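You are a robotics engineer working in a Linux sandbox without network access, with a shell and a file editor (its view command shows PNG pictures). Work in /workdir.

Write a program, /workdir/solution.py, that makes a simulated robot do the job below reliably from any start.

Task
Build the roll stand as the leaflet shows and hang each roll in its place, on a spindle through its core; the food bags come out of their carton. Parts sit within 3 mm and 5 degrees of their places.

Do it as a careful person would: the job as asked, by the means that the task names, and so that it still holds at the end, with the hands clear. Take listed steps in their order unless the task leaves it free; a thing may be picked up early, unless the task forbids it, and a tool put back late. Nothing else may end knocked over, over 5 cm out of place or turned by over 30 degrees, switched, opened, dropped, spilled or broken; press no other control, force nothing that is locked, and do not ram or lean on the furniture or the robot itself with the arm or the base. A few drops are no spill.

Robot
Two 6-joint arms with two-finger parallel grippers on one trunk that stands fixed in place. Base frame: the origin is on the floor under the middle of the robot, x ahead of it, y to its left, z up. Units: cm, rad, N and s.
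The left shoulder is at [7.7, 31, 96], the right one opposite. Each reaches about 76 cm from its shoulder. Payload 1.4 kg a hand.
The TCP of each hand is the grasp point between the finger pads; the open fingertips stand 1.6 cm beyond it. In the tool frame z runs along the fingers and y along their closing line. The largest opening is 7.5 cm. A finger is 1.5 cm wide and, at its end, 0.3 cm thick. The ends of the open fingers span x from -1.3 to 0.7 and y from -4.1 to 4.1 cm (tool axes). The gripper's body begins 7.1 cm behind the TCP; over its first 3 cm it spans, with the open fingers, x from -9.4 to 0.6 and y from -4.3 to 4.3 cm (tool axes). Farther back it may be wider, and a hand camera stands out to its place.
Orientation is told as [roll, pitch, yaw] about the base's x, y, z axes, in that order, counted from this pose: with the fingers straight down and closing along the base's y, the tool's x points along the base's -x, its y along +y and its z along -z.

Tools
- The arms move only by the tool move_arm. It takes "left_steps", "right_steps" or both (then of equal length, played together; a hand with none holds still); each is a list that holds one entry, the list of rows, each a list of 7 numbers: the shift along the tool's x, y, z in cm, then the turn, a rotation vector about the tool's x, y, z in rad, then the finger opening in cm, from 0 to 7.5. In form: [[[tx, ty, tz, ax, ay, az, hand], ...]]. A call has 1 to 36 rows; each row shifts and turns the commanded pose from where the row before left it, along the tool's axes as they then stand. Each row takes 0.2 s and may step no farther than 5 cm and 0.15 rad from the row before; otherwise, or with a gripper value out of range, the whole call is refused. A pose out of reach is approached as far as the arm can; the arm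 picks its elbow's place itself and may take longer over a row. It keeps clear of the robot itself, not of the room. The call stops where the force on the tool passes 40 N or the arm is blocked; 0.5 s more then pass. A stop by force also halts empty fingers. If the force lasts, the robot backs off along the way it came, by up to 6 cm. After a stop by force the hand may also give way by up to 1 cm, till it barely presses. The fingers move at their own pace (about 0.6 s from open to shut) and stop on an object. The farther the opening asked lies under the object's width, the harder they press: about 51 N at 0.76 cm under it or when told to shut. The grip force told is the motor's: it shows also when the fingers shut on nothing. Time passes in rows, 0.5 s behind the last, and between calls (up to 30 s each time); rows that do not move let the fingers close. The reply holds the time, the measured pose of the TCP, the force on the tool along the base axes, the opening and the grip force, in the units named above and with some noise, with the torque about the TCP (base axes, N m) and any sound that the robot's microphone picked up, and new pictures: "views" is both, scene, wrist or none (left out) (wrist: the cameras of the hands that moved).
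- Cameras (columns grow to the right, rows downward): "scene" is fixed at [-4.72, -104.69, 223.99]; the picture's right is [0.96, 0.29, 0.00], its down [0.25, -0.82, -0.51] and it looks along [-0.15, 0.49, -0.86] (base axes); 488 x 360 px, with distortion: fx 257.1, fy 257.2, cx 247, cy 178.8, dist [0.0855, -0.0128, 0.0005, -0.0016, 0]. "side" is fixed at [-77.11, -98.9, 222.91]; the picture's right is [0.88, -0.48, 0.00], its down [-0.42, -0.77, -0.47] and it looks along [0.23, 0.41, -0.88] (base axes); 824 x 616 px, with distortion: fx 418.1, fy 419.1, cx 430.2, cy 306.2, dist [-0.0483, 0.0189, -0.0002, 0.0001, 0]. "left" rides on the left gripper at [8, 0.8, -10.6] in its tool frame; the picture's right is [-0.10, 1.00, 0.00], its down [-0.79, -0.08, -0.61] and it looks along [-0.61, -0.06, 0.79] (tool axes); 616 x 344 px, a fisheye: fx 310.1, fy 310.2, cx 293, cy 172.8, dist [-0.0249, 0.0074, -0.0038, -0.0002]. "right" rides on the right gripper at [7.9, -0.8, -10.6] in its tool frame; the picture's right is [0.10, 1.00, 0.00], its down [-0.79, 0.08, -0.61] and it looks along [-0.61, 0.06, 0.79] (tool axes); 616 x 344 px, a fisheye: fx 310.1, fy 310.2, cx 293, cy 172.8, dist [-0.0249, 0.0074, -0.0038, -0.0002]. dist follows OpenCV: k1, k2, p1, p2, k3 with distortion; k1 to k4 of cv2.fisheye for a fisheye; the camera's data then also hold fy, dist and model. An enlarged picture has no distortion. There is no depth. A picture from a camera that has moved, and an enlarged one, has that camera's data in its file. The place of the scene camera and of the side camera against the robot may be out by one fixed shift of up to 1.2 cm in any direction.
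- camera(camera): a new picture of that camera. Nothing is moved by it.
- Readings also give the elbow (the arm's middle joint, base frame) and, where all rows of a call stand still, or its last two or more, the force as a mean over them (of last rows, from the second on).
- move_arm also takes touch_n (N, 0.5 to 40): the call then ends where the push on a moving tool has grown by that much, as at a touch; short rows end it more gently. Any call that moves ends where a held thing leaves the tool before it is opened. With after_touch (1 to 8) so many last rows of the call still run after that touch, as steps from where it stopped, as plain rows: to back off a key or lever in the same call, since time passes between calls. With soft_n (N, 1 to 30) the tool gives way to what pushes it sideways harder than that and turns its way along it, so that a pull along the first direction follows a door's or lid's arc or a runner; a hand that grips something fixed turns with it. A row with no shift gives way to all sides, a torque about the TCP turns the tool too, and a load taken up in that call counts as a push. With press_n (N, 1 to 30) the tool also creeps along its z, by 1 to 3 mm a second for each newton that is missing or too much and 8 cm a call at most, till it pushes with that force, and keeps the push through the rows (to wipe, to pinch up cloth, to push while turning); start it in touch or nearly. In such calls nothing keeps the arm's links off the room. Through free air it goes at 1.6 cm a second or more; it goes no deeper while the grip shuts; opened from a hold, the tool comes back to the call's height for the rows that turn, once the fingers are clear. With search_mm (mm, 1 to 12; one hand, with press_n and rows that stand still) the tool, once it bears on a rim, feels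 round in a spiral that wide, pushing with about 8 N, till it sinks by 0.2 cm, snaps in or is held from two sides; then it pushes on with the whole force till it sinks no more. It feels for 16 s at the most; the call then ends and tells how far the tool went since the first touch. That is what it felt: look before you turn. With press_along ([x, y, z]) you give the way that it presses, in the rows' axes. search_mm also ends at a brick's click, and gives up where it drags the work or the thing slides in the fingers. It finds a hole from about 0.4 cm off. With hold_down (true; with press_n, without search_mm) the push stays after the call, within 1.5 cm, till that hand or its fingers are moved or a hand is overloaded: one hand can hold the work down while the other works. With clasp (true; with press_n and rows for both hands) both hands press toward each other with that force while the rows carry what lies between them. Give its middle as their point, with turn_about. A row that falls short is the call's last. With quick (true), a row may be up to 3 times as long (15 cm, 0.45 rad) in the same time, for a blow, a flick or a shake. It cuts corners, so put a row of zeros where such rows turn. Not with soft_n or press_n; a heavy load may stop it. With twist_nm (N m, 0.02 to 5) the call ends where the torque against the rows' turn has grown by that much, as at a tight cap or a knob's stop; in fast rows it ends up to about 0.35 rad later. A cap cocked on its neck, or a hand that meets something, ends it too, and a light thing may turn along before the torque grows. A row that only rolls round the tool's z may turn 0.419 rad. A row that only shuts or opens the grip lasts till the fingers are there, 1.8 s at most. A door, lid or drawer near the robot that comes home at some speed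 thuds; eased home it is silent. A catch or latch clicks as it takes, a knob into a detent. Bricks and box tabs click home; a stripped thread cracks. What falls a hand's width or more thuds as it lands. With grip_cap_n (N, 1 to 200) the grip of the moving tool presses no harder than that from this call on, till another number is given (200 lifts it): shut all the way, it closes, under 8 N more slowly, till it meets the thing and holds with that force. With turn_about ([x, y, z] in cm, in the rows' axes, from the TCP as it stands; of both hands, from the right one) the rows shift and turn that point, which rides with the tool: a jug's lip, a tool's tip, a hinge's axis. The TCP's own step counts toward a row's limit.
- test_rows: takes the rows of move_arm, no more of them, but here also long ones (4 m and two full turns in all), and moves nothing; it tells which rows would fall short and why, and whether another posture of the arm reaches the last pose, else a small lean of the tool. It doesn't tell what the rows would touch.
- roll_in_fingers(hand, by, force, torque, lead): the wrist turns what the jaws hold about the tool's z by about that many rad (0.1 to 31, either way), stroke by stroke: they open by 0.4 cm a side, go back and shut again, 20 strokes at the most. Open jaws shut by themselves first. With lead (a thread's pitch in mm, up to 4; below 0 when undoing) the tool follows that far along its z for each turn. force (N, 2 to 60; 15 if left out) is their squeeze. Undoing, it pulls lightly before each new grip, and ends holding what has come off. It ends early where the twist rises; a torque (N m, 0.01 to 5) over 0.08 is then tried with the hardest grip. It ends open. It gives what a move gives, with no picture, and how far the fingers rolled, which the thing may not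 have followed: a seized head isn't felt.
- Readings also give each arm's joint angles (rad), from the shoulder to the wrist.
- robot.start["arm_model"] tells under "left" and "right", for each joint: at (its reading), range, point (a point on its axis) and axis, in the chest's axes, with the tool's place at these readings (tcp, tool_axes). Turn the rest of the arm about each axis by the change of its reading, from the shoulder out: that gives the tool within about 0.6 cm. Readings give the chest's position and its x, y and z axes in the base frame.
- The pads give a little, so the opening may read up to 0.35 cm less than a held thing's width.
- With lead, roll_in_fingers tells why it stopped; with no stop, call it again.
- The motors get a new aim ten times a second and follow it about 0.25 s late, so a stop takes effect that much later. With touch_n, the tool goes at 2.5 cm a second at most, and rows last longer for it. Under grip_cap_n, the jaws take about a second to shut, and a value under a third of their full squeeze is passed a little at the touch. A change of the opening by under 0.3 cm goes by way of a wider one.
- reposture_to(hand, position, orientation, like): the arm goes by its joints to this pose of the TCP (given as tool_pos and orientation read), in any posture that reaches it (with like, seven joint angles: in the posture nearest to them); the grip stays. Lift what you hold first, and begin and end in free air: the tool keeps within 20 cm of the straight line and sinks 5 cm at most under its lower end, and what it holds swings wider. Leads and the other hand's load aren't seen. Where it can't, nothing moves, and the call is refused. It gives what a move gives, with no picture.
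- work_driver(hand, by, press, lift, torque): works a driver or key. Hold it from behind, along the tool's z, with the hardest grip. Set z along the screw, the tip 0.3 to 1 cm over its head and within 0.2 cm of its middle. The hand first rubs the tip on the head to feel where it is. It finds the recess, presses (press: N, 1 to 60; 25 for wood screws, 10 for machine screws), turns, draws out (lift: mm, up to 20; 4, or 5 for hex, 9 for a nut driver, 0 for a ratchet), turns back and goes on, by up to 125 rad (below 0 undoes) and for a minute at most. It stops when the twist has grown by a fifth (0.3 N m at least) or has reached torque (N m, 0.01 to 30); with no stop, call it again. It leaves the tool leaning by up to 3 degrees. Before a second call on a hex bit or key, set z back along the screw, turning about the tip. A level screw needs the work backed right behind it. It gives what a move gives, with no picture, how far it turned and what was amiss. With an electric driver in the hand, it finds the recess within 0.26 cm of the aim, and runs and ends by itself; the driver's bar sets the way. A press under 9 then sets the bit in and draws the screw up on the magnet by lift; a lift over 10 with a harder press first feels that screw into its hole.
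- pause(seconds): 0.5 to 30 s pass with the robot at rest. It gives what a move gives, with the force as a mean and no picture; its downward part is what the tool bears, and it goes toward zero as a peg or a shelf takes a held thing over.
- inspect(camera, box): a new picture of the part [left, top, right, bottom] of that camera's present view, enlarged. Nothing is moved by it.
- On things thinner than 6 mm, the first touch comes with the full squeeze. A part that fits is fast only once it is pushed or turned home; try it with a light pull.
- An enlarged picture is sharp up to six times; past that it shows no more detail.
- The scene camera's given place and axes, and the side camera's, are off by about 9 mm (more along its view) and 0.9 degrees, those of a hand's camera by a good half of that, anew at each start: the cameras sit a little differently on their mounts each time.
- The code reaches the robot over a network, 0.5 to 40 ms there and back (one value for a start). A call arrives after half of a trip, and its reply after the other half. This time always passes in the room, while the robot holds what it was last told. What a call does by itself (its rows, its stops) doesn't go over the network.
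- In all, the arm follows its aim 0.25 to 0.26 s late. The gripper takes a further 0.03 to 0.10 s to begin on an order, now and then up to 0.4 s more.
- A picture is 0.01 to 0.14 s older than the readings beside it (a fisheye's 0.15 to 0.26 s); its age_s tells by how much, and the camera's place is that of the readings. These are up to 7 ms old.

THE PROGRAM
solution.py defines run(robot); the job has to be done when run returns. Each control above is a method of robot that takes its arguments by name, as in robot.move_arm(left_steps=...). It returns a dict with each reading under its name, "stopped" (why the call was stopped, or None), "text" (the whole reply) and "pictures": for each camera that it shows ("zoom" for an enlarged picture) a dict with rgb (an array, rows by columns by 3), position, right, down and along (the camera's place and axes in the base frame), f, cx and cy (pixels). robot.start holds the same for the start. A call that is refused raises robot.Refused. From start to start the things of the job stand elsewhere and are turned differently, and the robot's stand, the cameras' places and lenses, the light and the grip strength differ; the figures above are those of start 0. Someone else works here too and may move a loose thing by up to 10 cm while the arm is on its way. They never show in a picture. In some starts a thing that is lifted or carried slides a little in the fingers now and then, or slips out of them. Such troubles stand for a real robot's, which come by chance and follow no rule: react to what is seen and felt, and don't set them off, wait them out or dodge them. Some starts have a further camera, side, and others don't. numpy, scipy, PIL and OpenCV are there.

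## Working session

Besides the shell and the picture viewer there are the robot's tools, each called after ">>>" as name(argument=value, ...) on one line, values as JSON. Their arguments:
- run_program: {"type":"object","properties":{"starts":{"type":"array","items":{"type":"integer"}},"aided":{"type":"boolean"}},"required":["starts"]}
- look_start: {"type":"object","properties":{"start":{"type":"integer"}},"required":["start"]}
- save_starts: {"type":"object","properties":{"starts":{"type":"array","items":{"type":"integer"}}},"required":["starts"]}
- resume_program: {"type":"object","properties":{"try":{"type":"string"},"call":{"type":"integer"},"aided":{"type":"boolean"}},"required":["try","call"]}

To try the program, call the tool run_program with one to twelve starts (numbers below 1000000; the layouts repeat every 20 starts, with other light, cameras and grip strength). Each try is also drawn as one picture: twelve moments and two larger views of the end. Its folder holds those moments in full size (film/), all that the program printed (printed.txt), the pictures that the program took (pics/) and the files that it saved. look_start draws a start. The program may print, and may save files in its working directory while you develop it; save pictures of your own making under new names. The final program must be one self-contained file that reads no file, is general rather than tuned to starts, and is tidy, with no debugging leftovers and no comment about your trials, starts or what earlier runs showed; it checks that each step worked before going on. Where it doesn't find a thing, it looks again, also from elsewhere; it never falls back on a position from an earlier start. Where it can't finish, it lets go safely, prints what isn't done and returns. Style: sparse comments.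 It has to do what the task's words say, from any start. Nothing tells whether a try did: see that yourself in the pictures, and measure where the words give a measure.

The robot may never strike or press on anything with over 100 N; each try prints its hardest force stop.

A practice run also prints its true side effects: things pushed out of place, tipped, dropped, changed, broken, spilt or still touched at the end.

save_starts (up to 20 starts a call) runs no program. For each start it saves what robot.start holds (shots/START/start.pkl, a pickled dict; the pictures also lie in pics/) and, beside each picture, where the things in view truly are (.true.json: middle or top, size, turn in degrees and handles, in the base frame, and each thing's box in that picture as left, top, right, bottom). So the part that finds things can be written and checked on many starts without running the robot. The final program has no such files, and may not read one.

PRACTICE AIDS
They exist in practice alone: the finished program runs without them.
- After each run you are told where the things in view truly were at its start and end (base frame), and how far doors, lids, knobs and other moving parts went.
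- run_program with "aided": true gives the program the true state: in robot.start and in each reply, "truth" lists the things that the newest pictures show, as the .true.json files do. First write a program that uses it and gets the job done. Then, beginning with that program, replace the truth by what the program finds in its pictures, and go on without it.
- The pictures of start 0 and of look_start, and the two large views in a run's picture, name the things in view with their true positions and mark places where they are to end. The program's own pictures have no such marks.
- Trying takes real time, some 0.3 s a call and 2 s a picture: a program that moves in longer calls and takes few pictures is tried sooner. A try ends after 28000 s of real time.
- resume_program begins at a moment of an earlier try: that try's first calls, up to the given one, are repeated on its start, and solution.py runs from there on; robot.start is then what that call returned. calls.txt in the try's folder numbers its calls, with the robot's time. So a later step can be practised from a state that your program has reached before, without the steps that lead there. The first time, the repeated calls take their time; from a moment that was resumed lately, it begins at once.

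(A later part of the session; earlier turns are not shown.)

```bash
cd /workdir && cat src/c_vision.py src/d_hand.py
```

```text
# ---------------------------------------------------------------- seeing

# log(R/G) and log(B/G) of each colour: its middle, the half-length of its streak and its width.
CHROMA = {GREEN: ((-0.28, -0.135), (0.07, 0.04), 0.07), WOOD: ((0.25, -0.53), (0.08, -0.22), 0.065),
          BROWN: ((0.39, -0.46), (0.08, -0.2), 0.075), BLUE: ((-0.27, 0.2), (0.08, -0.04), 0.08),
          GREY: ((0.0, -0.05), (0.01, -0.11), 0.07)}
# How well a colour seen (columns) stands for a colour expected (rows).
AKIN = np.array([[1, 0.02, 0.02, 0.1, 0.2, 0.5], [0.02, 1, 0.6, 0.02, 0.06, 0.3], [0.02, 0.6, 1, 0.02, 0.1, 0.4],
                 [0.1, 0.02, 0.02, 1, 0.3, 0.2], [0.25, 0.1, 0.1, 0.3, 1, 0.6], [0.2, 0.2, 0.2, 0.2, 0.8, 1],
                 [0.8, 0.6, 0.6, 0.8, 0.8, 0.8]], np.float32)


def camera_pose(picture):
    T = along(picture["position"])
    T[:3, :3] = Rotation.from_matrix(np.array([picture[k] for k in ("right", "down", "along")]).T).as_matrix()
    return T


def sample(image, uv):
    """The image's values at any array of pixel positions."""
    if image.ndim > 2 and image.shape[2] > 4:
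        return np.concatenate([sample(image[..., :4].copy(), uv), sample(image[..., 4:].copy(), uv)], -1)
    flat = np.asarray(uv, np.float32).reshape(-1, 2)
    padded = np.zeros((-(-max(len(flat), 1) // 1024) * 1024, 2), np.float32)
    padded[:len(flat)] = flat
    out = cv2.remap(image, padded.reshape(-1, 1024, 2), None, cv2.INTER_LINEAR, borderMode=cv2.BORDER_REPLICATE)
    return out.reshape(len(padded), -1)[:len(flat)].reshape(uv.shape[:-1] + image.shape[2:])


def chroma_of(rgb):
    return np.log((rgb[..., [0, 2]] + 4) / (rgb[..., 1:2] + 4))


def colour_odds(chroma, blur=0.0, sharpness=1.0):
    odds = []
    for middle, streak, width in CHROMA.values():
        d, streak = chroma - np.float32(middle), np.float32(streak)
        d = d - np.clip(d @ streak / (streak @ streak), -1, 1)[..., None] * streak
        odds.append((1 + (d ** 2).sum(-1) / (4 * ((width / sharpness) ** 2 + blur))) ** -4)
    return np.stack(odds, -1)


def white_balance(picture):
    """The gains of R, G and B that bring the picture's colours nearest to the known ones."""
    rgb = cv2.blur(picture["rgb"].astype(np.float32), (3, 3))[::8, ::8].reshape(-1, 3)
    chroma = chroma_of(rgb[(rgb.max(1) > 50) & (rgb.max(1) < 250)])
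    red, blue = climb(lambda d: np.log(colour_odds(chroma - d[:, None], 0, 1.6).sum(-1) + 0.01).sum(1), [0.4] * 2, 600, 3)
    return np.exp([-1.08 * red, 0, -1.08 * blue]).astype(np.float32)


class View:
    """One picture from a hand's camera, whole or enlarged."""

    def __init__(self, picture, camera, gains):
        self.camera, self.blockers = camera, []
        self.dist = picture["dist"] if picture.get("model") == "fisheye" else None
        self.focal = np.array([picture["f"], picture.get("fy", picture["f"])])
        self.centre = np.array([picture["cx"], picture["cy"]]) - 0.5
        self.rgb = cv2.GaussianBlur(picture["rgb"] * gains, (0, 0), 0.7)
        self.size = np.array(self.rgb.shape[1::-1])
        odds = colour_odds(chroma_of(self.rgb), (2.0 / (self.rgb[..., 1] + 4)) ** 2)
        odds /= odds.sum(-1, keepdims=True)
        dark = np.clip((38 - self.rgb.max(-1, keepdims=True)) / 24, 0, 1)
        dark = dark * np.maximum(odds[..., GREY:], dark ** 2)
        self.colours = np.concatenate([odds * (1 - dark), dark], -1).astype(np.float32)
        self.akin = self.colours @ AKIN.T

    @property
    def pose(self):
        return self.camera.pose

    def freeze(self, moving):
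        """Keeps the view good after the hands have gone on."""
        self.camera = Part("camera", None, self.pose)
        self.blockers = [Part(part.name, part.shape, part.pose) for part in moving]
        return self

    def warp(self, angle):
        a2 = angle ** 2
        return angle * (1 + a2 * (self.dist[0] + a2 * (self.dist[1] + a2 * (self.dist[2] + a2 * self.dist[3]))))

    def pixels(self, p):
        """Where points, given in the camera's axes, show."""
        if self.dist is None:
            return self.centre + self.focal * p[..., :2] / np.maximum(p[..., 2:], 1e-3)
        r = np.maximum(np.hypot(p[..., :1], p[..., 1:2]), 1e-9)
        return self.centre + self.focal * p[..., :2] * self.warp(np.minimum(np.arctan2(r, p[..., 2:]), 1.4)) / r

    def rays(self, uv):
        m = (uv - self.centre) / self.focal
        if self.dist is None:
            return unit(np.concatenate([m, np.ones_like(m[..., :1])], -1))
        table = np.linspace(0, 1.4, 200)
        angle = np.interp(np.linalg.norm(m, axis=-1, keepdims=True), self.warp(table), table)
        return np.concatenate([unit(m) * np.sin(angle), np.cos(angle)], -1)

    def shows(self, p, margin=4):
        uv = self.pixels(p)
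        return ((uv >= margin) & (uv < self.size - 1 - margin)).all(-1) & (unit(p)[..., 2] > 0.48)

    def grid(self, step):
        """Pixel positions all over the picture."""
        return np.stack(np.meshgrid(*(np.arange(step / 2 - 0.5, n, step) for n in self.size)), -1)


def cast(eye, rays, parts):
    """For rays from a camera at pose eye: the distance, part, colour and normal of what each meets."""
    depth, which = np.full(len(rays), np.inf), np.full(len(rays), -1)
    colour, normal = np.full(len(rays), OTHER), np.tile(Z, (len(rays), 1))
    for k, part in enumerate(parts):
        pose = part.pose
        M = inv(pose) @ eye
        index, t, c, n = part.shape.cast(M[:3, 3], rays @ M[:3, :3].T)
        nearer = t < depth[index]
        index = index[nearer]
        depth[index], which[index], colour[index], normal[index] = t[nearer], k, c[nearer], n[nearer] @ pose[:3, :3].T
    return depth, which, colour, normal


def in_sight(eye, points, parts):
    """Which points, given in the camera's axes, nothing hides."""
    return cast(eye, unit(points), parts)[0] > np.linalg.norm(points, axis=1) - 1.0


def outline(view, parts, wanted):
    """The marks of the wanted parts that should show as clean edges, and what lies to each side of them."""
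    eye, found, parts = view.pose, [], parts + view.blockers
    for k, part in enumerate(parts):
        if part in wanted:
            M = inv(eye) @ part.pose
            points, tangents = part.shape.marks(inv(M)[:3, 3])
            found.append(np.c_[apply(M, points), tangents @ M[:3, :3].T, np.full(len(points), k), tangents[:, 0]])
    found = np.vstack(found)
    found = found[view.shows(found[:, :3], 6)]
    p, owner = found[:, :3], found[:, 6].astype(int)
    uv = view.pixels(p)
    slope = np.stack([view.pixels(p + 1e-3 * axis) - uv for axis in np.eye(3)], -1) * 1e3
    normal = unit(np.einsum("nij,nj->ni", slope, found[:, 3:6])) @ [[0, 1], [-1, 0]]
    cells = np.c_[(uv / 4).round(), (2 * np.abs(normal[:, 0])).round(), owner]
    rays = view.rays(uv[:, None] + normal[:, None] * np.array([-3.2, -0.9, 0.9, 3.2])[:, None])
    depth, which, colour, facing = (a.reshape(len(p), 4, *a.shape[1:]) for a in cast(eye, rays.reshape(-1, 3), parts))
    far = np.linalg.norm(p, axis=1)[:, None]
    own = (which[:, 1:3] == owner[:, None]) & (np.abs(depth[:, 1:3] - far) < 0.6 + far * 0.015)
    keep = own.any(1) & (depth[:, 1:3] > far - 0.8 - far * 0.015).all(1)
    keep &= (colour[:, 0] == colour[:, 1]) & (colour[:, 2] == colour[:, 3])
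    keep &= ((colour != DARK) | (which == owner[:, None])).all(1) & (colour != DARK).any(1)
    alike = np.einsum("nkd,nkd->nk", facing[:, :3], facing[:, 1:])
    round_side = np.array([isinstance(part.shape, Rod) for part in parts] + [False])[which[:, 1:3]]
    crease = ((alike[:, [0, 2]] > 0.95) | round_side).all(1) & ((alike[:, 1] < 0.8) | (which[:, 1] != which[:, 2]))
    keep = np.flatnonzero(keep & ((colour[:, 1] != colour[:, 2]) | crease))
    keep = keep[np.unique(cells[keep], axis=0, return_index=True)[1]]
    lit = np.where(round_side.any(1), 0, facing[:, 2, 2] - facing[:, 1, 2])
    lit = np.where((colour == DARK).any(1), np.where(colour[:, 1] == DARK, 1, -1), lit)
    pull = np.einsum("ni,nij->nj", normal, slope) @ eye[:3, :3].T
    return dict(point=apply(eye, p[keep]), pull=pull[keep], uv=uv[keep], normal=normal[keep], owner=owner[keep],
                sides=colour[keep, 1:3], lit=lit[keep], across=np.abs(found[keep, 7]) < 0.5)


def edges_near(view, marks, reach, count=4):
    """For each mark, the offsets (px) of the likeliest edges along its normal, and their merits."""
    steps = np.arange(-reach - 4, reach + 4.1, 0.5)
    uv = marks["uv"][:, None] + marks["normal"][:, None] * steps[:, None]
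    beside = marks["normal"][:, None, ::-1] * (1.2, -1.2)
    rgb = sum(sample(view.rgb, uv + k * beside) for k in (-1, 0, 1)) / 3
    rise = gaussian_filter1d(rgb, 1.2, axis=1, order=1) * 2
    light = rise.mean(-1)
    tint = np.linalg.norm(rise - light[..., None], axis=-1)
    rows = np.arange(len(uv))
    differ = ((marks["sides"][:, 0] != marks["sides"][:, 1]) & (marks["sides"].max(1) < DARK))[:, None]
    strength = np.hypot(light * np.where(differ, 0.45, 1), tint * np.where(differ, 2, 1))
    akin = sample(view.akin, uv)
    before, after = akin[rows, :, marks["sides"][:, 0]], akin[rows, :, marks["sides"][:, 1]]
    match = np.roll(before, 5, 1) * np.roll(after, -5, 1)
    swapped = np.roll(before, -5, 1) * np.roll(after, 5, 1)
    same = np.maximum(np.roll(before * after, 5, 1), np.roll(before * after, -5, 1))
    match = np.where(differ, np.maximum(match - 0.6 * np.maximum(swapped, same), 0.15 * match), 0.6 * match)
    match *= np.where(~differ & (light * marks["lit"][:, None] < 0) & (abs(marks["lit"]) > 0.4)[:, None], 0.3, 1)
    contrast = strength / (rgb.mean(-1) + 25)
    left, right = np.roll(strength, 1, 1), np.roll(strength, -1, 1)
    merit = match * contrast ** 2 / (contrast ** 2 + 0.025 ** 2) * ((strength > left) & (strength >= right))
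    merit[:, np.abs(steps) > reach] = 0
    place = steps + 0.25 * np.clip((right - left) / np.maximum(2 * strength - left - right, 1e-6), -1, 1)
    best = np.argsort(-merit * np.exp(-0.5 * (steps / reach) ** 2), axis=1)[:, :count]
    return place[rows[:, None], best], merit[rows[:, None], best]


def spread(*sigmas):
    """A covariance from the shifts' sigmas (cm) and the turns' (degrees)."""
    return np.diag(np.r_[sigmas[:3], np.radians(sigmas[3:])] ** 2)


def carried(cov, T):
    """A covariance of nudges to some frame, told for the frame that lies at T in it."""
    R = T[:3, :3].T
    A = np.block([[R, -R @ np.cross(np.eye(3), T[:3, 3])], [np.zeros((3, 3)), R]])
    return A @ cov @ A.T


class Fit:
    """Moves hands and parts, each within its covariance, till their edges lie on those in the views."""

    def __init__(self, views, parts, wanted, doubts):
        self.views, self.parts, self.wanted = views, parts, wanted
        self.movers = list(doubts)
        self.origins = [m.place.copy() for m in self.movers]
        self.root = block_diag(*[np.linalg.cholesky(cov + 1e-10 * np.eye(6)) for cov in doubts.values()])
        self.state, self.cov = np.zeros(len(self.root)), np.eye(len(self.root))
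        self.information = np.eye(len(self.root))
        for width, starts in ((2.2, 24), (1.6, 6), (1.0, 0), (0.7, 0)):
            if not self.measure(width):
                break
            self.step(width, starts)

    def measure(self, width):
        rows = []
        for number, view in enumerate(self.views):
            marks = outline(view, self.parts, self.wanted)
            if not len(marks["uv"]):
                continue
            J = np.zeros((len(marks["uv"]), len(self.state)))
            for k, mover in enumerate(self.movers):
                moved = np.array([part.rides(mover) for part in self.parts])[marks["owner"]]
                pose = mover.pose
                pull = marks["pull"] @ pose[:3, :3] * (moved - float(view.camera.rides(mover)))[:, None]
                J[:, 6 * k:6 * k + 6] = np.c_[pull, np.cross(apply(inv(pose), marks["point"]), pull)]
            J = J @ self.root
            doubt = np.sqrt(((J @ self.cov) * J).sum(1))
            reach = int(np.clip(3 * np.percentile(doubt, 97) + 2.5 * width, 4, 45))
            found = edges_near(view, marks, reach, 3 if reach < 10 else 6)
            place, merit = (np.pad(a, ((0, 0), (0, 6 - a.shape[1]))) for a in found)
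            noise = np.hypot(0.6, 0.025 * np.linalg.norm(marks["pull"], axis=1))
            rows.append((J, place, merit, noise, marks["owner"], np.full(len(J), number), marks["across"],
                         marks["sides"][:, 0] != marks["sides"][:, 1]))
        self.owner = np.zeros(0, int)
        if rows:
            self.J, place, self.merit, self.noise, self.owner, self.view, self.across, self.bold = (
                np.concatenate(a) for a in zip(*rows))
            self.place = place + (self.J @ self.state)[:, None]
            # Parts with few marks count for more, so that each is fitted in its own right.
            self.weight = np.minimum(1.0, 120 / np.bincount(self.owner)[self.owner]) ** 0.5
        return bool(rows)

    def settle(self, state, widths):
        """Expectation-maximisation from a state; returns its score, the state and its information."""
        for width in widths:
            sigma = self.noise * width / 0.6
            miss = self.place - (self.J @ state)[:, None]
            odds = self.merit * np.exp(-0.5 * (miss / sigma[:, None]) ** 2)
            total = odds.sum(1) + 0.08
            weight = self.weight * (1 - 0.08 / total) / (2.0 * sigma) ** 2
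            mean = (odds * miss).sum(1) / np.maximum(total - 0.08, 1e-9)
            information = np.eye(len(state)) + self.J.T @ (weight[:, None] * self.J)
            state = state + np.linalg.solve(information, self.J.T @ (weight * mean) - state)
        return 0.25 * self.weight @ np.log(total / 0.08) - 0.5 * state @ state, state, information

    def step(self, width, starts):
        root = np.linalg.cholesky(self.cov)
        doubt = np.percentile(np.linalg.norm(self.J @ root, axis=1), 90)
        widths = np.geomspace(max(width, 0.6 * doubt), width, 5)
        tries = [self.settle(self.state, np.r_[widths, width]), self.settle(self.state, [width] * 4)]
        if doubt > 1.2 * width:
            for _ in range(starts):
                tries.append(self.settle(self.state + 1.2 * root @ RANDOM.normal(size=len(root)), widths[1:]))
        for k in range(0, len(root), 6):
            for _ in range(starts // 4):
                kick = np.zeros(len(root))
                kick[k:k + 6] = 1.3 * RANDOM.normal(size=6)
                tries.append(self.settle(max(tries, key=lambda t: t[0])[1] + root @ kick, [2 * width, width, width]))
        _, self.state, self.information = max(tries, key=lambda t: t[0])
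        self.cov = np.linalg.inv(self.information) * 4 + (self.cov * 0.08 if starts else 0)
        for mover, origin, d in zip(self.movers, self.origins, (self.root @ self.state).reshape(-1, 6)):
            mover.place = nudge(origin, d)

    def undo(self, mover):
        mover.place = self.origins[self.movers.index(mover)]

    def support(self, parts, view=None, across=False, clear=0.08):
        """How many marks of these parts were looked for, and the share of them that lie on an edge."""
        mine = np.isin(self.owner, [self.parts.index(p) for p in parts])
        if mine.any():
            mine &= (self.across | (not across)) & (view is None or self.view == self.views.index(view))
        if not mine.any():
            return 0, 0.0
        miss = np.abs(self.place - (self.J @ self.state)[:, None])
        hit = ((miss < 2 * self.noise[:, None]) * np.minimum(1, self.merit / clear)).max(1)
        weight = np.where(self.bold, 1.0, 0.3)[mine]
        return int(mine.sum()), float(weight @ hit[mine] / weight.sum())

    def shows(self, part):
        """Whether a part's edges were found, those across its length too."""
        (count, share), (ends, end_share) = self.support([part]), self.support([part], across=True)
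        return count >= 12 and share > 0.55 and (end_share > 0.35 or ends < 5)

    def doubt(self, mover):
        """The covariance left, in the mover's own axes."""
        rows = self.root[6 * self.movers.index(mover):][:6]
        return rows @ np.linalg.solve(self.information, rows.T)


# ---------------------------------------------------------------- hands

OPEN = 7.5
ARM_RADIUS = 4.5
BODY_SKIN = np.vstack([PALM.skin, CAMERA.skin])


def finger_skin(opening):
    return np.vstack([FINGERS[side].skin + (0, side * opening / 2, 0) for side in (-1, 1)])


class Hand:
    """An arm with its gripper and camera. Its true pose is its reading plus errors learnt from the pictures."""

    FRICTION = np.radians([0.12, 0.28, 0.16, 0.14, 0.14, 0.14])
    # Sigmas of the joints' offsets, their sag, the tool's offset, the shoulder's, and a rest that holds only nearby.
    ERRORS = np.r_[np.radians([0.6, 0.7, 0.8, 2.2, 2.2, 1.5, 0, 0.7, 0.7, 1.5, 2, 1]),
                   [0.3] * 3, [0.01] * 3, 1.2, 1.2, 0.5, 0.008, 0.008, 0.025, [0.09] * 3, [0.003] * 3]

    def __init__(self, name, start):
        self.name, self.side = name, 1 if name == "left" else -1
        self.chain = Chain(start["arm_model"][name], np.array(start["chest position"]))
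        self.mean, self.cov = np.zeros(30), np.eye(30)
        self.fingers = [Part("finger", FINGERS[side], np.eye(4), self) for side in (-1, 1)]
        self.body = self.fingers + [Part("palm", PALM, np.eye(4), self), Part("camera", CAMERA, np.eye(4), self)]
        lengths = np.linalg.norm(np.diff(self.chain.points[1:], axis=0), axis=1)
        self.links = [plain(OTHER, rings([(-3, ARM_RADIUS), (n + 3, ARM_RADIUS)], 8)) for n in lengths]
        self.held, self.opening = None, OPEN
        self.lag, self.drag, self.seen_at = np.zeros((3, 6))
        self.read(start)
        self.command = self.reading
        picture = start["pictures"][name]
        self.camera = Part("camera", None, inv(self.reading) @ camera_pose(picture), self)
        self.gains = white_balance(picture)
        self.lens = View(picture, self.camera, self.gains)

    def read(self, reply):
        self.reading = along(reply[self.name + "_tool_pos"])
        self.reading[:3, :3] = Rotation.from_euler("xyz", reply[self.name + "_orientation"]).as_matrix()
        self.reading = self.reading @ FINGERS_DOWN
        self.q = self.chain.solve(self.reading)[0]
        self.width, self.force = reply[self.name + "_width"], np.array(reply[self.name + "_force"])
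        for finger, side in zip(self.fingers, (-1, 1)):
            finger.place = shift(y=side * max(self.width, 0) / 2)
        self.place = self.pose_at(self.q)
        self.arm = self.arm_at(self.q)

    def arm_at(self, q):
        joints = self.chain.joints(q)[1]
        return [Part("arm", link, along(a) @ pointing(b - a)) for link, a, b in zip(self.links, joints[1:], joints[2:])]

    def ghost(self, pose):
        """The arm and the gripper as they will stand with the tool at this pose."""
        return self.arm_at(self.solve(pose)[0]) + [Part(part.name, part.shape, pose @ part.place) for part in self.body]

    @property
    def pose(self):
        return self.place

    def rides(self, other):
        return self is other

    def nearness(self, q):
        return np.exp(-np.linalg.norm(q - self.seen_at, axis=-1) / 0.6)

    def slopes(self, q):
        """How each unknown error moves the tool at these joint angles, in the tool's axes."""
        T, points, axes = self.chain.joints(q)
        R, tcp = T[..., :3, :3], T[..., None, :3, 3]
        joints = np.concatenate([np.cross(axes, tcp - points) @ R, axes @ R], -1)
        load = (axes * np.cross((tcp + points[..., 5:, :]) / 2 - points, -Z)).sum(-1, keepdims=True) / 40
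        shoulder = np.block([[R, 0 * R], [np.cross(np.eye(3), tcp - points[..., :1, :]) @ R, R]])
        tool = np.broadcast_to(np.eye(6), joints.shape)
        rest = tool * self.nearness(q)[..., None, None]
        return np.concatenate([joints, joints * load, tool, shoulder, rest], -2) * self.ERRORS[:, None]

    def pose_at(self, q):
        return nudge(self.chain.pose(q), self.mean @ self.slopes(q))

    def solve(self, T):
        """Joint angles that truly bring the tool to these poses, and the room left to the limits."""
        q, room = self.chain.solve(T)
        for _ in range(2):
            q, room = self.chain.solve(T @ inv(nudge(np.eye(4), self.mean @ self.slopes(q))))
        return q, room

    def reaches(self, *poses):
        """The least room over stacks of poses, element by element."""
        return np.min([self.solve(T)[1] for T in np.broadcast_arrays(*poses)], axis=0)

    def way_to(self, *poses):
        """Joint angles along straight lines from here through these poses."""
        path, room = self.solve(line(self.pose, *poses))
        if room[1:].min() < min(room[0], 0) - 0.03:
            raise Trouble(f"the {self.name} hand cannot reach along its way")
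        return np.vstack([self.q, path[1:]])

    def doubt(self):
        """The covariance of the tool's true pose, before a look."""
        keep = np.r_[np.ones(24), np.full(6, 0.9 * self.nearness(self.q))]
        self.mean, self.cov = self.mean * keep, self.cov * np.outer(keep, keep) + np.diag(1 - keep ** 2)
        self.seen_at = self.q
        self.place = self.pose_at(self.q)
        A = self.slopes(self.q)
        return A.T @ self.cov @ A

    def learn(self, cov):
        """Takes in that a look has put the tool at self.place, with this covariance."""
        A = self.slopes(self.q)
        before = A.T @ self.cov @ A
        gain = self.cov @ A @ inv(before)
        self.mean = self.mean + gain @ offset(self.pose_at(self.q), self.place)
        self.cov = self.cov - gain @ (before - cov) @ gain.T

    def shoulder(self):
        return self.chain.points[0] + (self.mean * self.ERRORS)[18:21]

    def bones(self, q):
        """Points along the arm's links."""
        points = self.chain.joints(q)[1]
        shares = np.linspace(0.2, 1, 5)[:, None]
        links = [points[..., k:k + 1, :] * (1 - shares) + points[..., k + 1:k + 2, :] * shares for k in (1, 2)]
        return np.concatenate(links + [points[..., 4:, :]], -2)

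    def rows(self, path, pace):
        """The poses to command along a path of joint angles, with friction and lag allowed for."""
        poses = self.chain.pose(path)
        steps = offset(poses[:-1], poses[1:])
        cost = np.maximum(np.linalg.norm(steps[:, :3], axis=1), 27 * np.linalg.norm(steps[:, 3:], axis=1)) / pace
        way = np.r_[0, np.cumsum(cost)]
        share = np.linspace(0, 1, int(1.25 * way[-1]) + 3)
        eased = way[-1] * (share - np.sin(2 * np.pi * share) / (8 * np.pi))
        q = np.stack([np.interp(eased, way, joint) for joint in path.T], -1)
        drags = []
        for step in np.diff(q, axis=0):
            self.drag = np.clip(self.drag + 4 * step, -self.FRICTION, self.FRICTION)
            drags.append(self.drag)
        q = q[1:] + self.lag + drags
        return self.chain.pose(np.clip(q, self.chain.limits[:, 0] + 0.004, self.chain.limits[:, 1] - 0.004))
```

```bash
cd /workdir && cat src/e_cell.py && sed -n 1,175p src/f_sight.py
```

```text
# ---------------------------------------------------------------- moving

FAR = 7.5
JOINT_LEVERS = np.array([45, 50, 35, 25, 22, 15])


def clearance(points, parts, radius=0.0):
    """For each set of balls of this radius, how far it stays from the parts, up to FAR."""
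    gaps = np.full(len(points), FAR + radius)
    low, high = points.min(1) - gaps[:, None], points.max(1) + gaps[:, None]
    for part in parts:
        pose, shape = part.pose, part.shape
        corners = apply(pose, box(*np.c_[shape.low, shape.high].ravel()))
        rows = np.flatnonzero(((low < corners.max(0)) & (high > corners.min(0))).all(1))
        local = apply(inv(pose), points[rows])
        row, k = np.nonzero(np.maximum(shape.low - local, local - shape.high).max(2) < gaps[rows, None])
        for some in np.array_split(np.arange(len(row)), len(row) // 5000 + 1):
            np.minimum.at(gaps, rows[row[some]], shape.distance(local[row[some], k[some]]))
    return gaps - radius


class Cell:
    """The robot among the things that it knows of."""

    def __init__(self, robot):
        self.robot = robot
        self.hands = self.left, self.right = [Hand(name, robot.start) for name in ("left", "right")]
        self.board, self.trunk = Part("board", BOARD, np.eye(4)), Part("trunk", TRUNK, np.eye(4))
        shapes = {"rack": RACK, "leaflet": LEAFLET, "table": TABLE, "wall": WALL}
        self.fixtures = [self.board, self.trunk] + [Part(*item, np.eye(4), self.board) for item in shapes.items()]
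        self.things, self.missing = [], []

    def other(self, hand):
        return self.left if hand is self.right else self.right

    def limbs(self, *hands):
        """The parts of these arms, and what they carry."""
        return [p for hand in hands for p in hand.body + hand.arm + [t for t in self.things if t.rides(hand)]]

    def still(self):
        return self.fixtures + [t for t in self.things if not any(t.rides(hand) for hand in self.hands)]

    def call(self, control, **arguments):
        reply = getattr(self.robot, control)(**arguments)
        for hand in self.hands:
            hand.read(reply)
        return reply

    def send(self, hand, poses, **options):
        """Commands these poses in turn. Returns None, or why the arm did not get through them."""
        if apart(hand.command, poses[0], 30) > 4.4:
            poses = np.concatenate([line(hand.command, poses[0])[1:-1], poses])
        for some in np.array_split(poses, -(-len(poses) // 36)):
            steps = offset(np.concatenate([hand.command[None], some[:-1]]), some)
            rows = np.c_[steps, np.full(len(steps), hand.opening)].tolist()
            reply = self.call("move_arm", **{hand.name + "_steps": [rows]}, **options)
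            hand.command = some[-1]
            if reply["stopped"] or "as far as the arm can" in reply["text"]:
                hand.command = hand.reading
                return reply["stopped"] or "out of reach"
        return None

    def follow(self, hand, path, pace, free=True, **options):
        """Goes along joint angles. In free air, what the arm falls short by is added to later commands."""
        stopped = self.send(hand, hand.rows(path, pace), **options)
        if free and not stopped:
            hand.lag = np.clip(hand.lag + 0.7 * (path[-1] - hand.q), -0.06, 0.06)
        self.check_hold(hand)
        return stopped

    def check_hold(self, hand):
        if hand.held and hand.width < 0.6 * hand.held.shape.high[1] * 2:
            lost, hand.held = hand.held, None
            for thing in [t for t in self.things if t.rides(lost)]:
                thing.put(thing.pose, self.board)
                self.forget(thing)
            raise Trouble(f"the {lost.name} slipped out of the {hand.name} hand")

    def forget(self, thing):
        """The thing is no longer where it was thought to be."""
        self.things.remove(thing)
        self.missing.append(thing)

    def slide(self, hand, *targets, pace=1.5, **options):
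        """Goes along straight lines."""
        return self.follow(hand, hand.way_to(*targets), pace, **options)

    def settle(self, hand, target, within=0.15, lever=10.0, way=-Z):
        """Goes to a pose in free air till the readings agree. Each go has a run-up, so that friction acts alike."""
        goal, before = hand.solve(np.array([target, along(-way) @ target]))[0]
        before = goal + np.copysign(np.maximum(abs(before - goal), hand.FRICTION), before - goal)
        for attempt in range(5):
            if apart(hand.pose, target, lever) < within * 1.15 ** attempt:
                return
            stopped = self.follow(hand, np.vstack([hand.way_to(hand.pose_at(before)), goal]), 0.8)
            if stopped:
                raise Trouble(f"the {hand.name} hand was stopped: {stopped}")

    def jaws(self, hand, opening, **options):
        hand.opening = float(np.clip(opening, 0, OPEN))
        self.send(hand, np.array([hand.command] * 3), **options)

    def skin(self, hand):
        """Points all over the gripper and its load, in the tool's axes."""
        loads = [apply(inv(hand.pose) @ t.pose, t.shape.skin) for t in self.things if t.rides(hand)]
        return np.vstack([finger_skin(hand.width), BODY_SKIN] + loads)

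    def gaps(self, hand, q, skin=None, parts=None):
        """For each row of joint angles, how far arm and skin stay from the parts, up to FAR."""
        skin = self.skin(hand) if skin is None else skin
        parts = self.still() + self.limbs(self.other(hand)) if parts is None else parts
        bones = clearance(hand.bones(q), [part for part in parts if part is not self.trunk], ARM_RADIUS)
        return np.minimum(clearance(apply(hand.pose_at(q), skin), parts), bones)

    def route(self, hand, goal, straight, margin):
        """A free path of joint angles to the goal, or None. It keeps the margin but for near its ends."""
        ends = np.array([hand.q, hand.solve(goal)[0]])
        slack = np.minimum(self.gaps(hand, ends) - 0.3, margin)
        share = np.clip(RANDOM.uniform(-0.4, 1.4, (160, 1)), 0, 1)
        if straight:
            between = nudge(hand.pose, share * offset(hand.pose, goal))
        else:
            between = hand.pose_at(ends[0] + share * (ends[1] - ends[0]) + RANDOM.normal(0, 0.12, (160, 6)))
        aside = RANDOM.uniform((-18, -16, -4), (10, 16, 24), (160, 3)) * RANDOM.uniform(0.2, 1, (160, 1))
        q, room = hand.solve(along(aside) @ between)
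        nodes = np.vstack([ends, q[room > 0.02]])

        def leg(a, b):
            if straight:
                path, room = hand.solve(line(hand.pose_at(a), hand.pose_at(b), step=2.0))
            else:
                path, room = np.linspace(a, b, int(np.linalg.norm((b - a) * JOINT_LEVERS) / 1.8) + 2), np.ones(3)
            away = np.linalg.norm((path[:, None] - ends) * JOINT_LEVERS, axis=2)
            need = np.minimum((slack + 0.1 * away).min(1), margin)
            return path if (room[1:-1] > 0).all() and (self.gaps(hand, path) >= need).all() else None

        legs = {(0, 1): leg(*ends)}
        if legs[0, 1] is not None:
            return legs[0, 1]
        nodes = np.vstack([ends, nodes[2:][self.gaps(hand, nodes[2:]) > margin]])
        cost = cdist(nodes * JOINT_LEVERS, nodes * JOINT_LEVERS) + 4
        while len(legs) < 120:
            before = dijkstra(cost, indices=0, return_predecessors=True)[1]
            if before[1] < 0:
                break
            way = [1]
            while way[0]:
                way.insert(0, before[way[0]])
            for a, b in zip(way, way[1:]):
                if (a, b) not in legs:
                    legs[a, b] = leg(nodes[a], nodes[b])
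                if legs[a, b] is None:
                    cost[a, b] = cost[b, a] = 0
                    near = np.linalg.norm((nodes[:, None] - nodes[[a, b]]) * JOINT_LEVERS, axis=2) < 10
                    cost[np.ix_(*near.T)] *= 1.3
                    break
            else:
                return np.vstack([legs[pair] for pair in zip(way, way[1:])])
        return None

    def go(self, hand, goal, straight=False, margin=2.5):
        """Goes to a pose around whatever is in the way; straight keeps the load from tilting."""
        if hand.reaches(goal) < -0.01:
            raise Trouble(f"the {hand.name} hand cannot reach its goal")
        self.make_room(hand, goal[None])
        for share in (1.0, 0.8, 0.5):
            path = self.route(hand, goal, straight, margin * share)
            if path is not None:
                stopped = self.follow(hand, path, 2.0 if straight else 3.0 if hand.held else 3.6)
                if stopped:
                    raise Trouble(f"the {hand.name} hand was stopped: {stopped}")
                return
            if not self.other(hand).held:
                self.park(self.other(hand))
        raise Trouble(f"no free way for the {hand.name} hand")

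    def make_room(self, hand, poses):
        """Parks the other hand if it is empty and near these poses."""
        other = self.other(hand)
        if not other.held and self.gaps(hand, hand.solve(poses)[0], parts=self.limbs(other)).min() < 2.5:
            self.park(other)

    def park(self, hand):
        y, yaw = grid(np.arange(26, 50, 4.0), (-0.4, 0, 0.4))
        poses = flat_pose(25, hand.side * y, 104, yaw) @ FINGERS_DOWN
        q, room = hand.solve(poses)
        goal = poses[np.argmax(np.minimum(self.gaps(hand, q), 5) + 0.1 * y - abs(yaw) - 99 * (room < 0.02))]
        for margin in (3.0, 2.0, 1.0):
            path = self.route(hand, goal, bool(hand.held), margin)
            if path is not None and not self.follow(hand, path, 3.0):
                return
        raise Trouble(f"the {hand.name} hand cannot get out of the way")


# ---------------------------------------------------------------- finding

# How unsure a part's pose is: when it has just been seen, when it may have been nudged, and when it has been found.
SEEN = spread(0.06, 0.06, 0.02, 0.05, 0.05, 0.2)
NUDGED = spread(0.35, 0.3, 0.06, 0.2, 0.2, 1.2)
FOUND = spread(0.9, 0.5, 0.06, 0.2, 0.2, 2.0)
ROLLING = spread(0, 0, 0.1, 0, 0.5, 0)
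GRIPPED = spread(0.3, 0.08, 0.3, 0.8, 2.0, 0.7)
REGIONS = [(-20, 14, -58, -34), (-20, 16, -42, -14), (-17, 17, -17, 17), (-17, 17, 14, 44), (-17, 20, 38, 57),
           (12, 36, 0, 44)]
CELL = 0.4
TABLE_X, TABLE_Y = np.arange(-26, 40, CELL), np.arange(-66, 61, CELL)


def racked(board):
    """The parts that the board's racks hold."""
    places = [("panel", PANEL, RACK_PANELS, 0.3), ("rail", RAIL, RACK_RAILS, 0.8), ("spindle", SPINDLE, RACK_SPINDLES, 1.8)]
    return [Part(name, shape, shift(0, y, z), board) for name, shape, ys, z in places for y in ys]


def laid_out(board):
    """The loose things at the places that the board has for them."""
    rolls = [Part(name, shape, shift(0, CRADLES[name], shape.radius), board) for name, shape in ROLLS.items()]
    return [Part("base", BASE, shift(), board), Part("carton", CARTON, shift(0.3, CRADLES["white"]), board)] + rolls[:3]


def loosened(part, cov):
    """A round part has no turn about its axis to find, but may lie a little higher or lower."""
    if not isinstance(part.shape, Rod):
        return cov
    return (cov + ROLLING) * np.outer([1, 1, 1, 0, 1, 1], [1, 1, 1, 0, 1, 1])


def likeness(part, views, parts):
    """How far the pixels that should show a part have its colour, up to 1. White is told from silver by its light."""
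    colours, lights = [np.zeros(1)], [np.zeros(1)]
    for view in views:
        uv = view.grid(4).reshape(-1, 2)
        uv = uv[cast(view.pose, view.rays(uv), [part])[1] == 0]
        uv = uv[cast(view.pose, view.rays(uv), [part] + parts + view.blockers)[1] == 0]
        colours.append(sample(view.colours, uv) @ (AKIN[np.unique(part.shape.colours)].max(0) > 0.55))
        green = view.rgb[view.colours[..., GREEN] > 0.7]
        if len(green) > 500:
            lights.append(sample(view.rgb, uv)[:, 1] / np.percentile(green[:, 1], 70))
    white = np.clip((np.percentile(np.concatenate(lights), 30) - 0.9) / 0.35, 0, 1)
    return min(1, np.concatenate(colours).mean() / 0.5) * {"white": white, "silver": 1 - white}.get(part.name, 1)


class Watcher(Cell):
    """Finds the things, and keeps track of them and of the hands."""

    def __init__(self, robot):
        super().__init__(robot)
        self.recent = []

    def forget(self, thing):
        super().forget(thing)
        self.recent = []

    def parts(self):
        return self.still() + self.limbs(*self.hands)

    def named(self, name):
        return [thing for thing in self.things if thing.name == name]

    def shoot(self, *hands, balance=False):
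        rows = {hand.name + "_steps": [[[0.0] * 6 + [hand.opening]]] for hand in hands}
        pictures = self.call("move_arm", views="wrist", **rows)["pictures"]
        for hand in hands:
            self.check_hold(hand)
            hand.gains = white_balance(pictures[hand.name]) if balance else hand.gains
        return [View(pictures[hand.name], hand.camera, hand.gains) for hand in hands]

    def look(self, hands, loose=(), views=None):
        """Fits the hands and the loose parts to new pictures; loose tells what is unsure beyond the usual."""
        views = views or self.shoot(*hands)
        wanted, loose = [self.board] + self.things, dict(loose)
        shown = [thing for thing in self.things if thing.doubt is not None and any(
            view.shows(apply(inv(view.pose) @ thing.pose, thing.shape.skin)).any() for view in views)]
        doubts = {thing: loosened(thing, loose.get(thing, thing.doubt)) for thing in shown + list(loose)}
        fit = Fit(views, self.parts(), wanted, {**{hand: hand.doubt() for hand in hands}, **doubts})
        fit.good = True
        for hand, view in zip(hands, views):
            count, share = fit.support([part for part in self.still() if part in wanted], view)
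            if count > 30 and share > 0.5:
                hand.learn(fit.doubt(hand))
            else:
                fit.good = False
        for thing in doubts:
            count, share = fit.support([part for part in self.things if part.rides(thing)])
            if share > 0.5 and count > 15 and (fit.good or thing in loose):
                thing.doubt = fit.doubt(thing) + SEEN
            elif thing not in loose:
                fit.undo(thing)
        return fit

    def vantage(self, hand, groups, span=(19, 32), margin=3.0, steep=0.5, unlike=(), avoid=()):
        """The tool pose from which this hand's camera sees each group of points best."""
        points = np.vstack(groups)
        share = block_diag(*[np.full((len(group), 1), 1 / len(group)) for group in groups])
        middle, count = points.mean(0), 3000
        bearing = np.arctan2(*(middle - hand.shoulder())[1::-1])
        yaw, tip, lean = RANDOM.uniform((-1.9, -0.6, -0.4), (1.9, 0.6, 0.9), (count, 3)).T
        poses = turn(Z, bearing + yaw) @ turn(X, tip) @ turn(Y, -lean) @ FINGERS_DOWN
        aim = hand.lens.rays(hand.lens.centre + RANDOM.uniform((-190, -125), (190, -10), (count, 2)))
        seen = apply(hand.camera.place, aim * RANDOM.uniform(*span, (count, 1)))
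        poses[:, :3, 3] = middle - np.einsum("nij,nj->ni", poses[:, :3, :3], seen)
        q, room = hand.solve(poses)
        keep = (room > 0.06) & (poses[:, 2, 3] > BOARD_Z + margin)
        poses, q = np.concatenate([hand.pose[None], poses[keep]]), np.vstack([hand.q, q[keep]])
        eyes = poses @ hand.camera.place
        p = apply(inv(eyes), points)
        worth = hand.lens.shows(p, 12) * np.minimum(1.0, span[0] / np.linalg.norm(p, axis=2))
        worth *= np.clip(unit(eyes[:, None, :3, 3] - points)[..., 2] / steep, 0, 1) ** 3
        worth *= in_sight(hand.camera.pose, p.reshape(-1, 3), self.limbs(hand)).reshape(worth.shape)
        toil = 0.002 * np.linalg.norm((q - hand.q) * JOINT_LEVERS, axis=1)
        for eye in unlike:
            toil += 0.6 * np.exp(-np.linalg.norm(eyes[:, :3, 3] - eye[:3, 3], axis=1) / 10)

        def merit(k):
            return np.log(worth[k] @ share + 0.02).mean(-1) - toil[k]

        order = np.argsort(-merit(np.arange(len(q))))[:400]
        order = order[self.gaps(hand, q[order], parts=self.limbs(self.other(hand)) + list(avoid)) > 4]
        order = order[self.gaps(hand, q[order], parts=self.still()) > margin][:50]
        if not len(order):
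            raise Trouble(f"the {hand.name} camera has no place to look from")
        screens = self.still() + self.limbs(self.other(hand))
        for k in order:
            worth[k] *= in_sight(eyes[k], p[k], screens)
        return poses[order[np.argmax(merit(order))]]

    def watch(self, hand, groups, **options):
        goal = self.vantage(hand, groups, **options)
        if apart(goal, hand.pose) > 0.1:
            self.go(hand, goal, straight=bool(hand.held))

    def patch(self, x0, x1, y0, y1):
        """Points over a part of the table, given in the board's axes."""
        x, y = grid(np.linspace(x0, x1, 5), np.linspace(y0, y1, 6))
        return apply(self.board.pose, np.c_[x, y, np.full(len(x), 3.0)])

    def calibrate(self, hand, view):
        """Finds how the camera sits on its mount, from the outline of the fingers. Tells whether it did."""
        marks = outline(view, hand.body, hand.fingers)
        points = apply(inv(view.pose), marks["point"])
        out = 2.5 * marks["normal"] * marks["lit"][:, None]
        light = np.log(view.rgb.mean(-1) + 8)

        def contrast(d):
            uv = view.pixels(points - d[:, None])
            return np.tanh(sample(light, uv + out) - sample(light, uv - out)).mean(1)

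        hand.camera.place = hand.camera.place @ along(climb(contrast, [1.8] * 3))
        uv = outline(view, hand.body, hand.fingers)["uv"]
        (left, top), (right, bottom) = np.clip([uv.min(0) - 12, uv.max(0) + 12], 0, view.size).astype(int).tolist()
        views = [view]
        for side in ([left, top, (left + right) // 2, bottom], [(left + right) // 2, top, right, bottom]):
            zoom = self.robot.inspect(camera=hand.name, box=side)["pictures"]["zoom"]
            views.append(View(zoom, hand.camera, hand.gains))
        fit = Fit(views, hand.body, hand.fingers, {hand.camera: spread(0.15, 0.15, 0.3, 0.1, 0.1, 0.4)})
        return fit.support(hand.fingers)[1] > 0.65

    def sight_board(self, hand, view, guess, widths):
        """Roughly where the board lies and how the camera is tilted, by the colours; and how well they match."""
        eye, uv = view.pose, view.grid(9).reshape(-1, 2)
        rays = view.rays(uv)
        keep = np.isinf(cast(eye, rays, self.limbs(*self.hands))[0]) & (rays @ eye[2, :3] < -0.25) & (rays[:, 2] > 0.5)
        rays, seen = rays[keep], sample(view.colours, uv[keep]).argmax(1)
        ahead = eye[:3, :3] @ unit(np.array([0, -0.3, 1]))
        pivot = along(eye[:3, 3] + ahead * (BOARD_Z - eye[2, 3]) / ahead[2])
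        nominal = Part("board", BOARD, shift())
        fixed = [nominal, Part("leaflet", LEAFLET, shift())] + racked(nominal)
```

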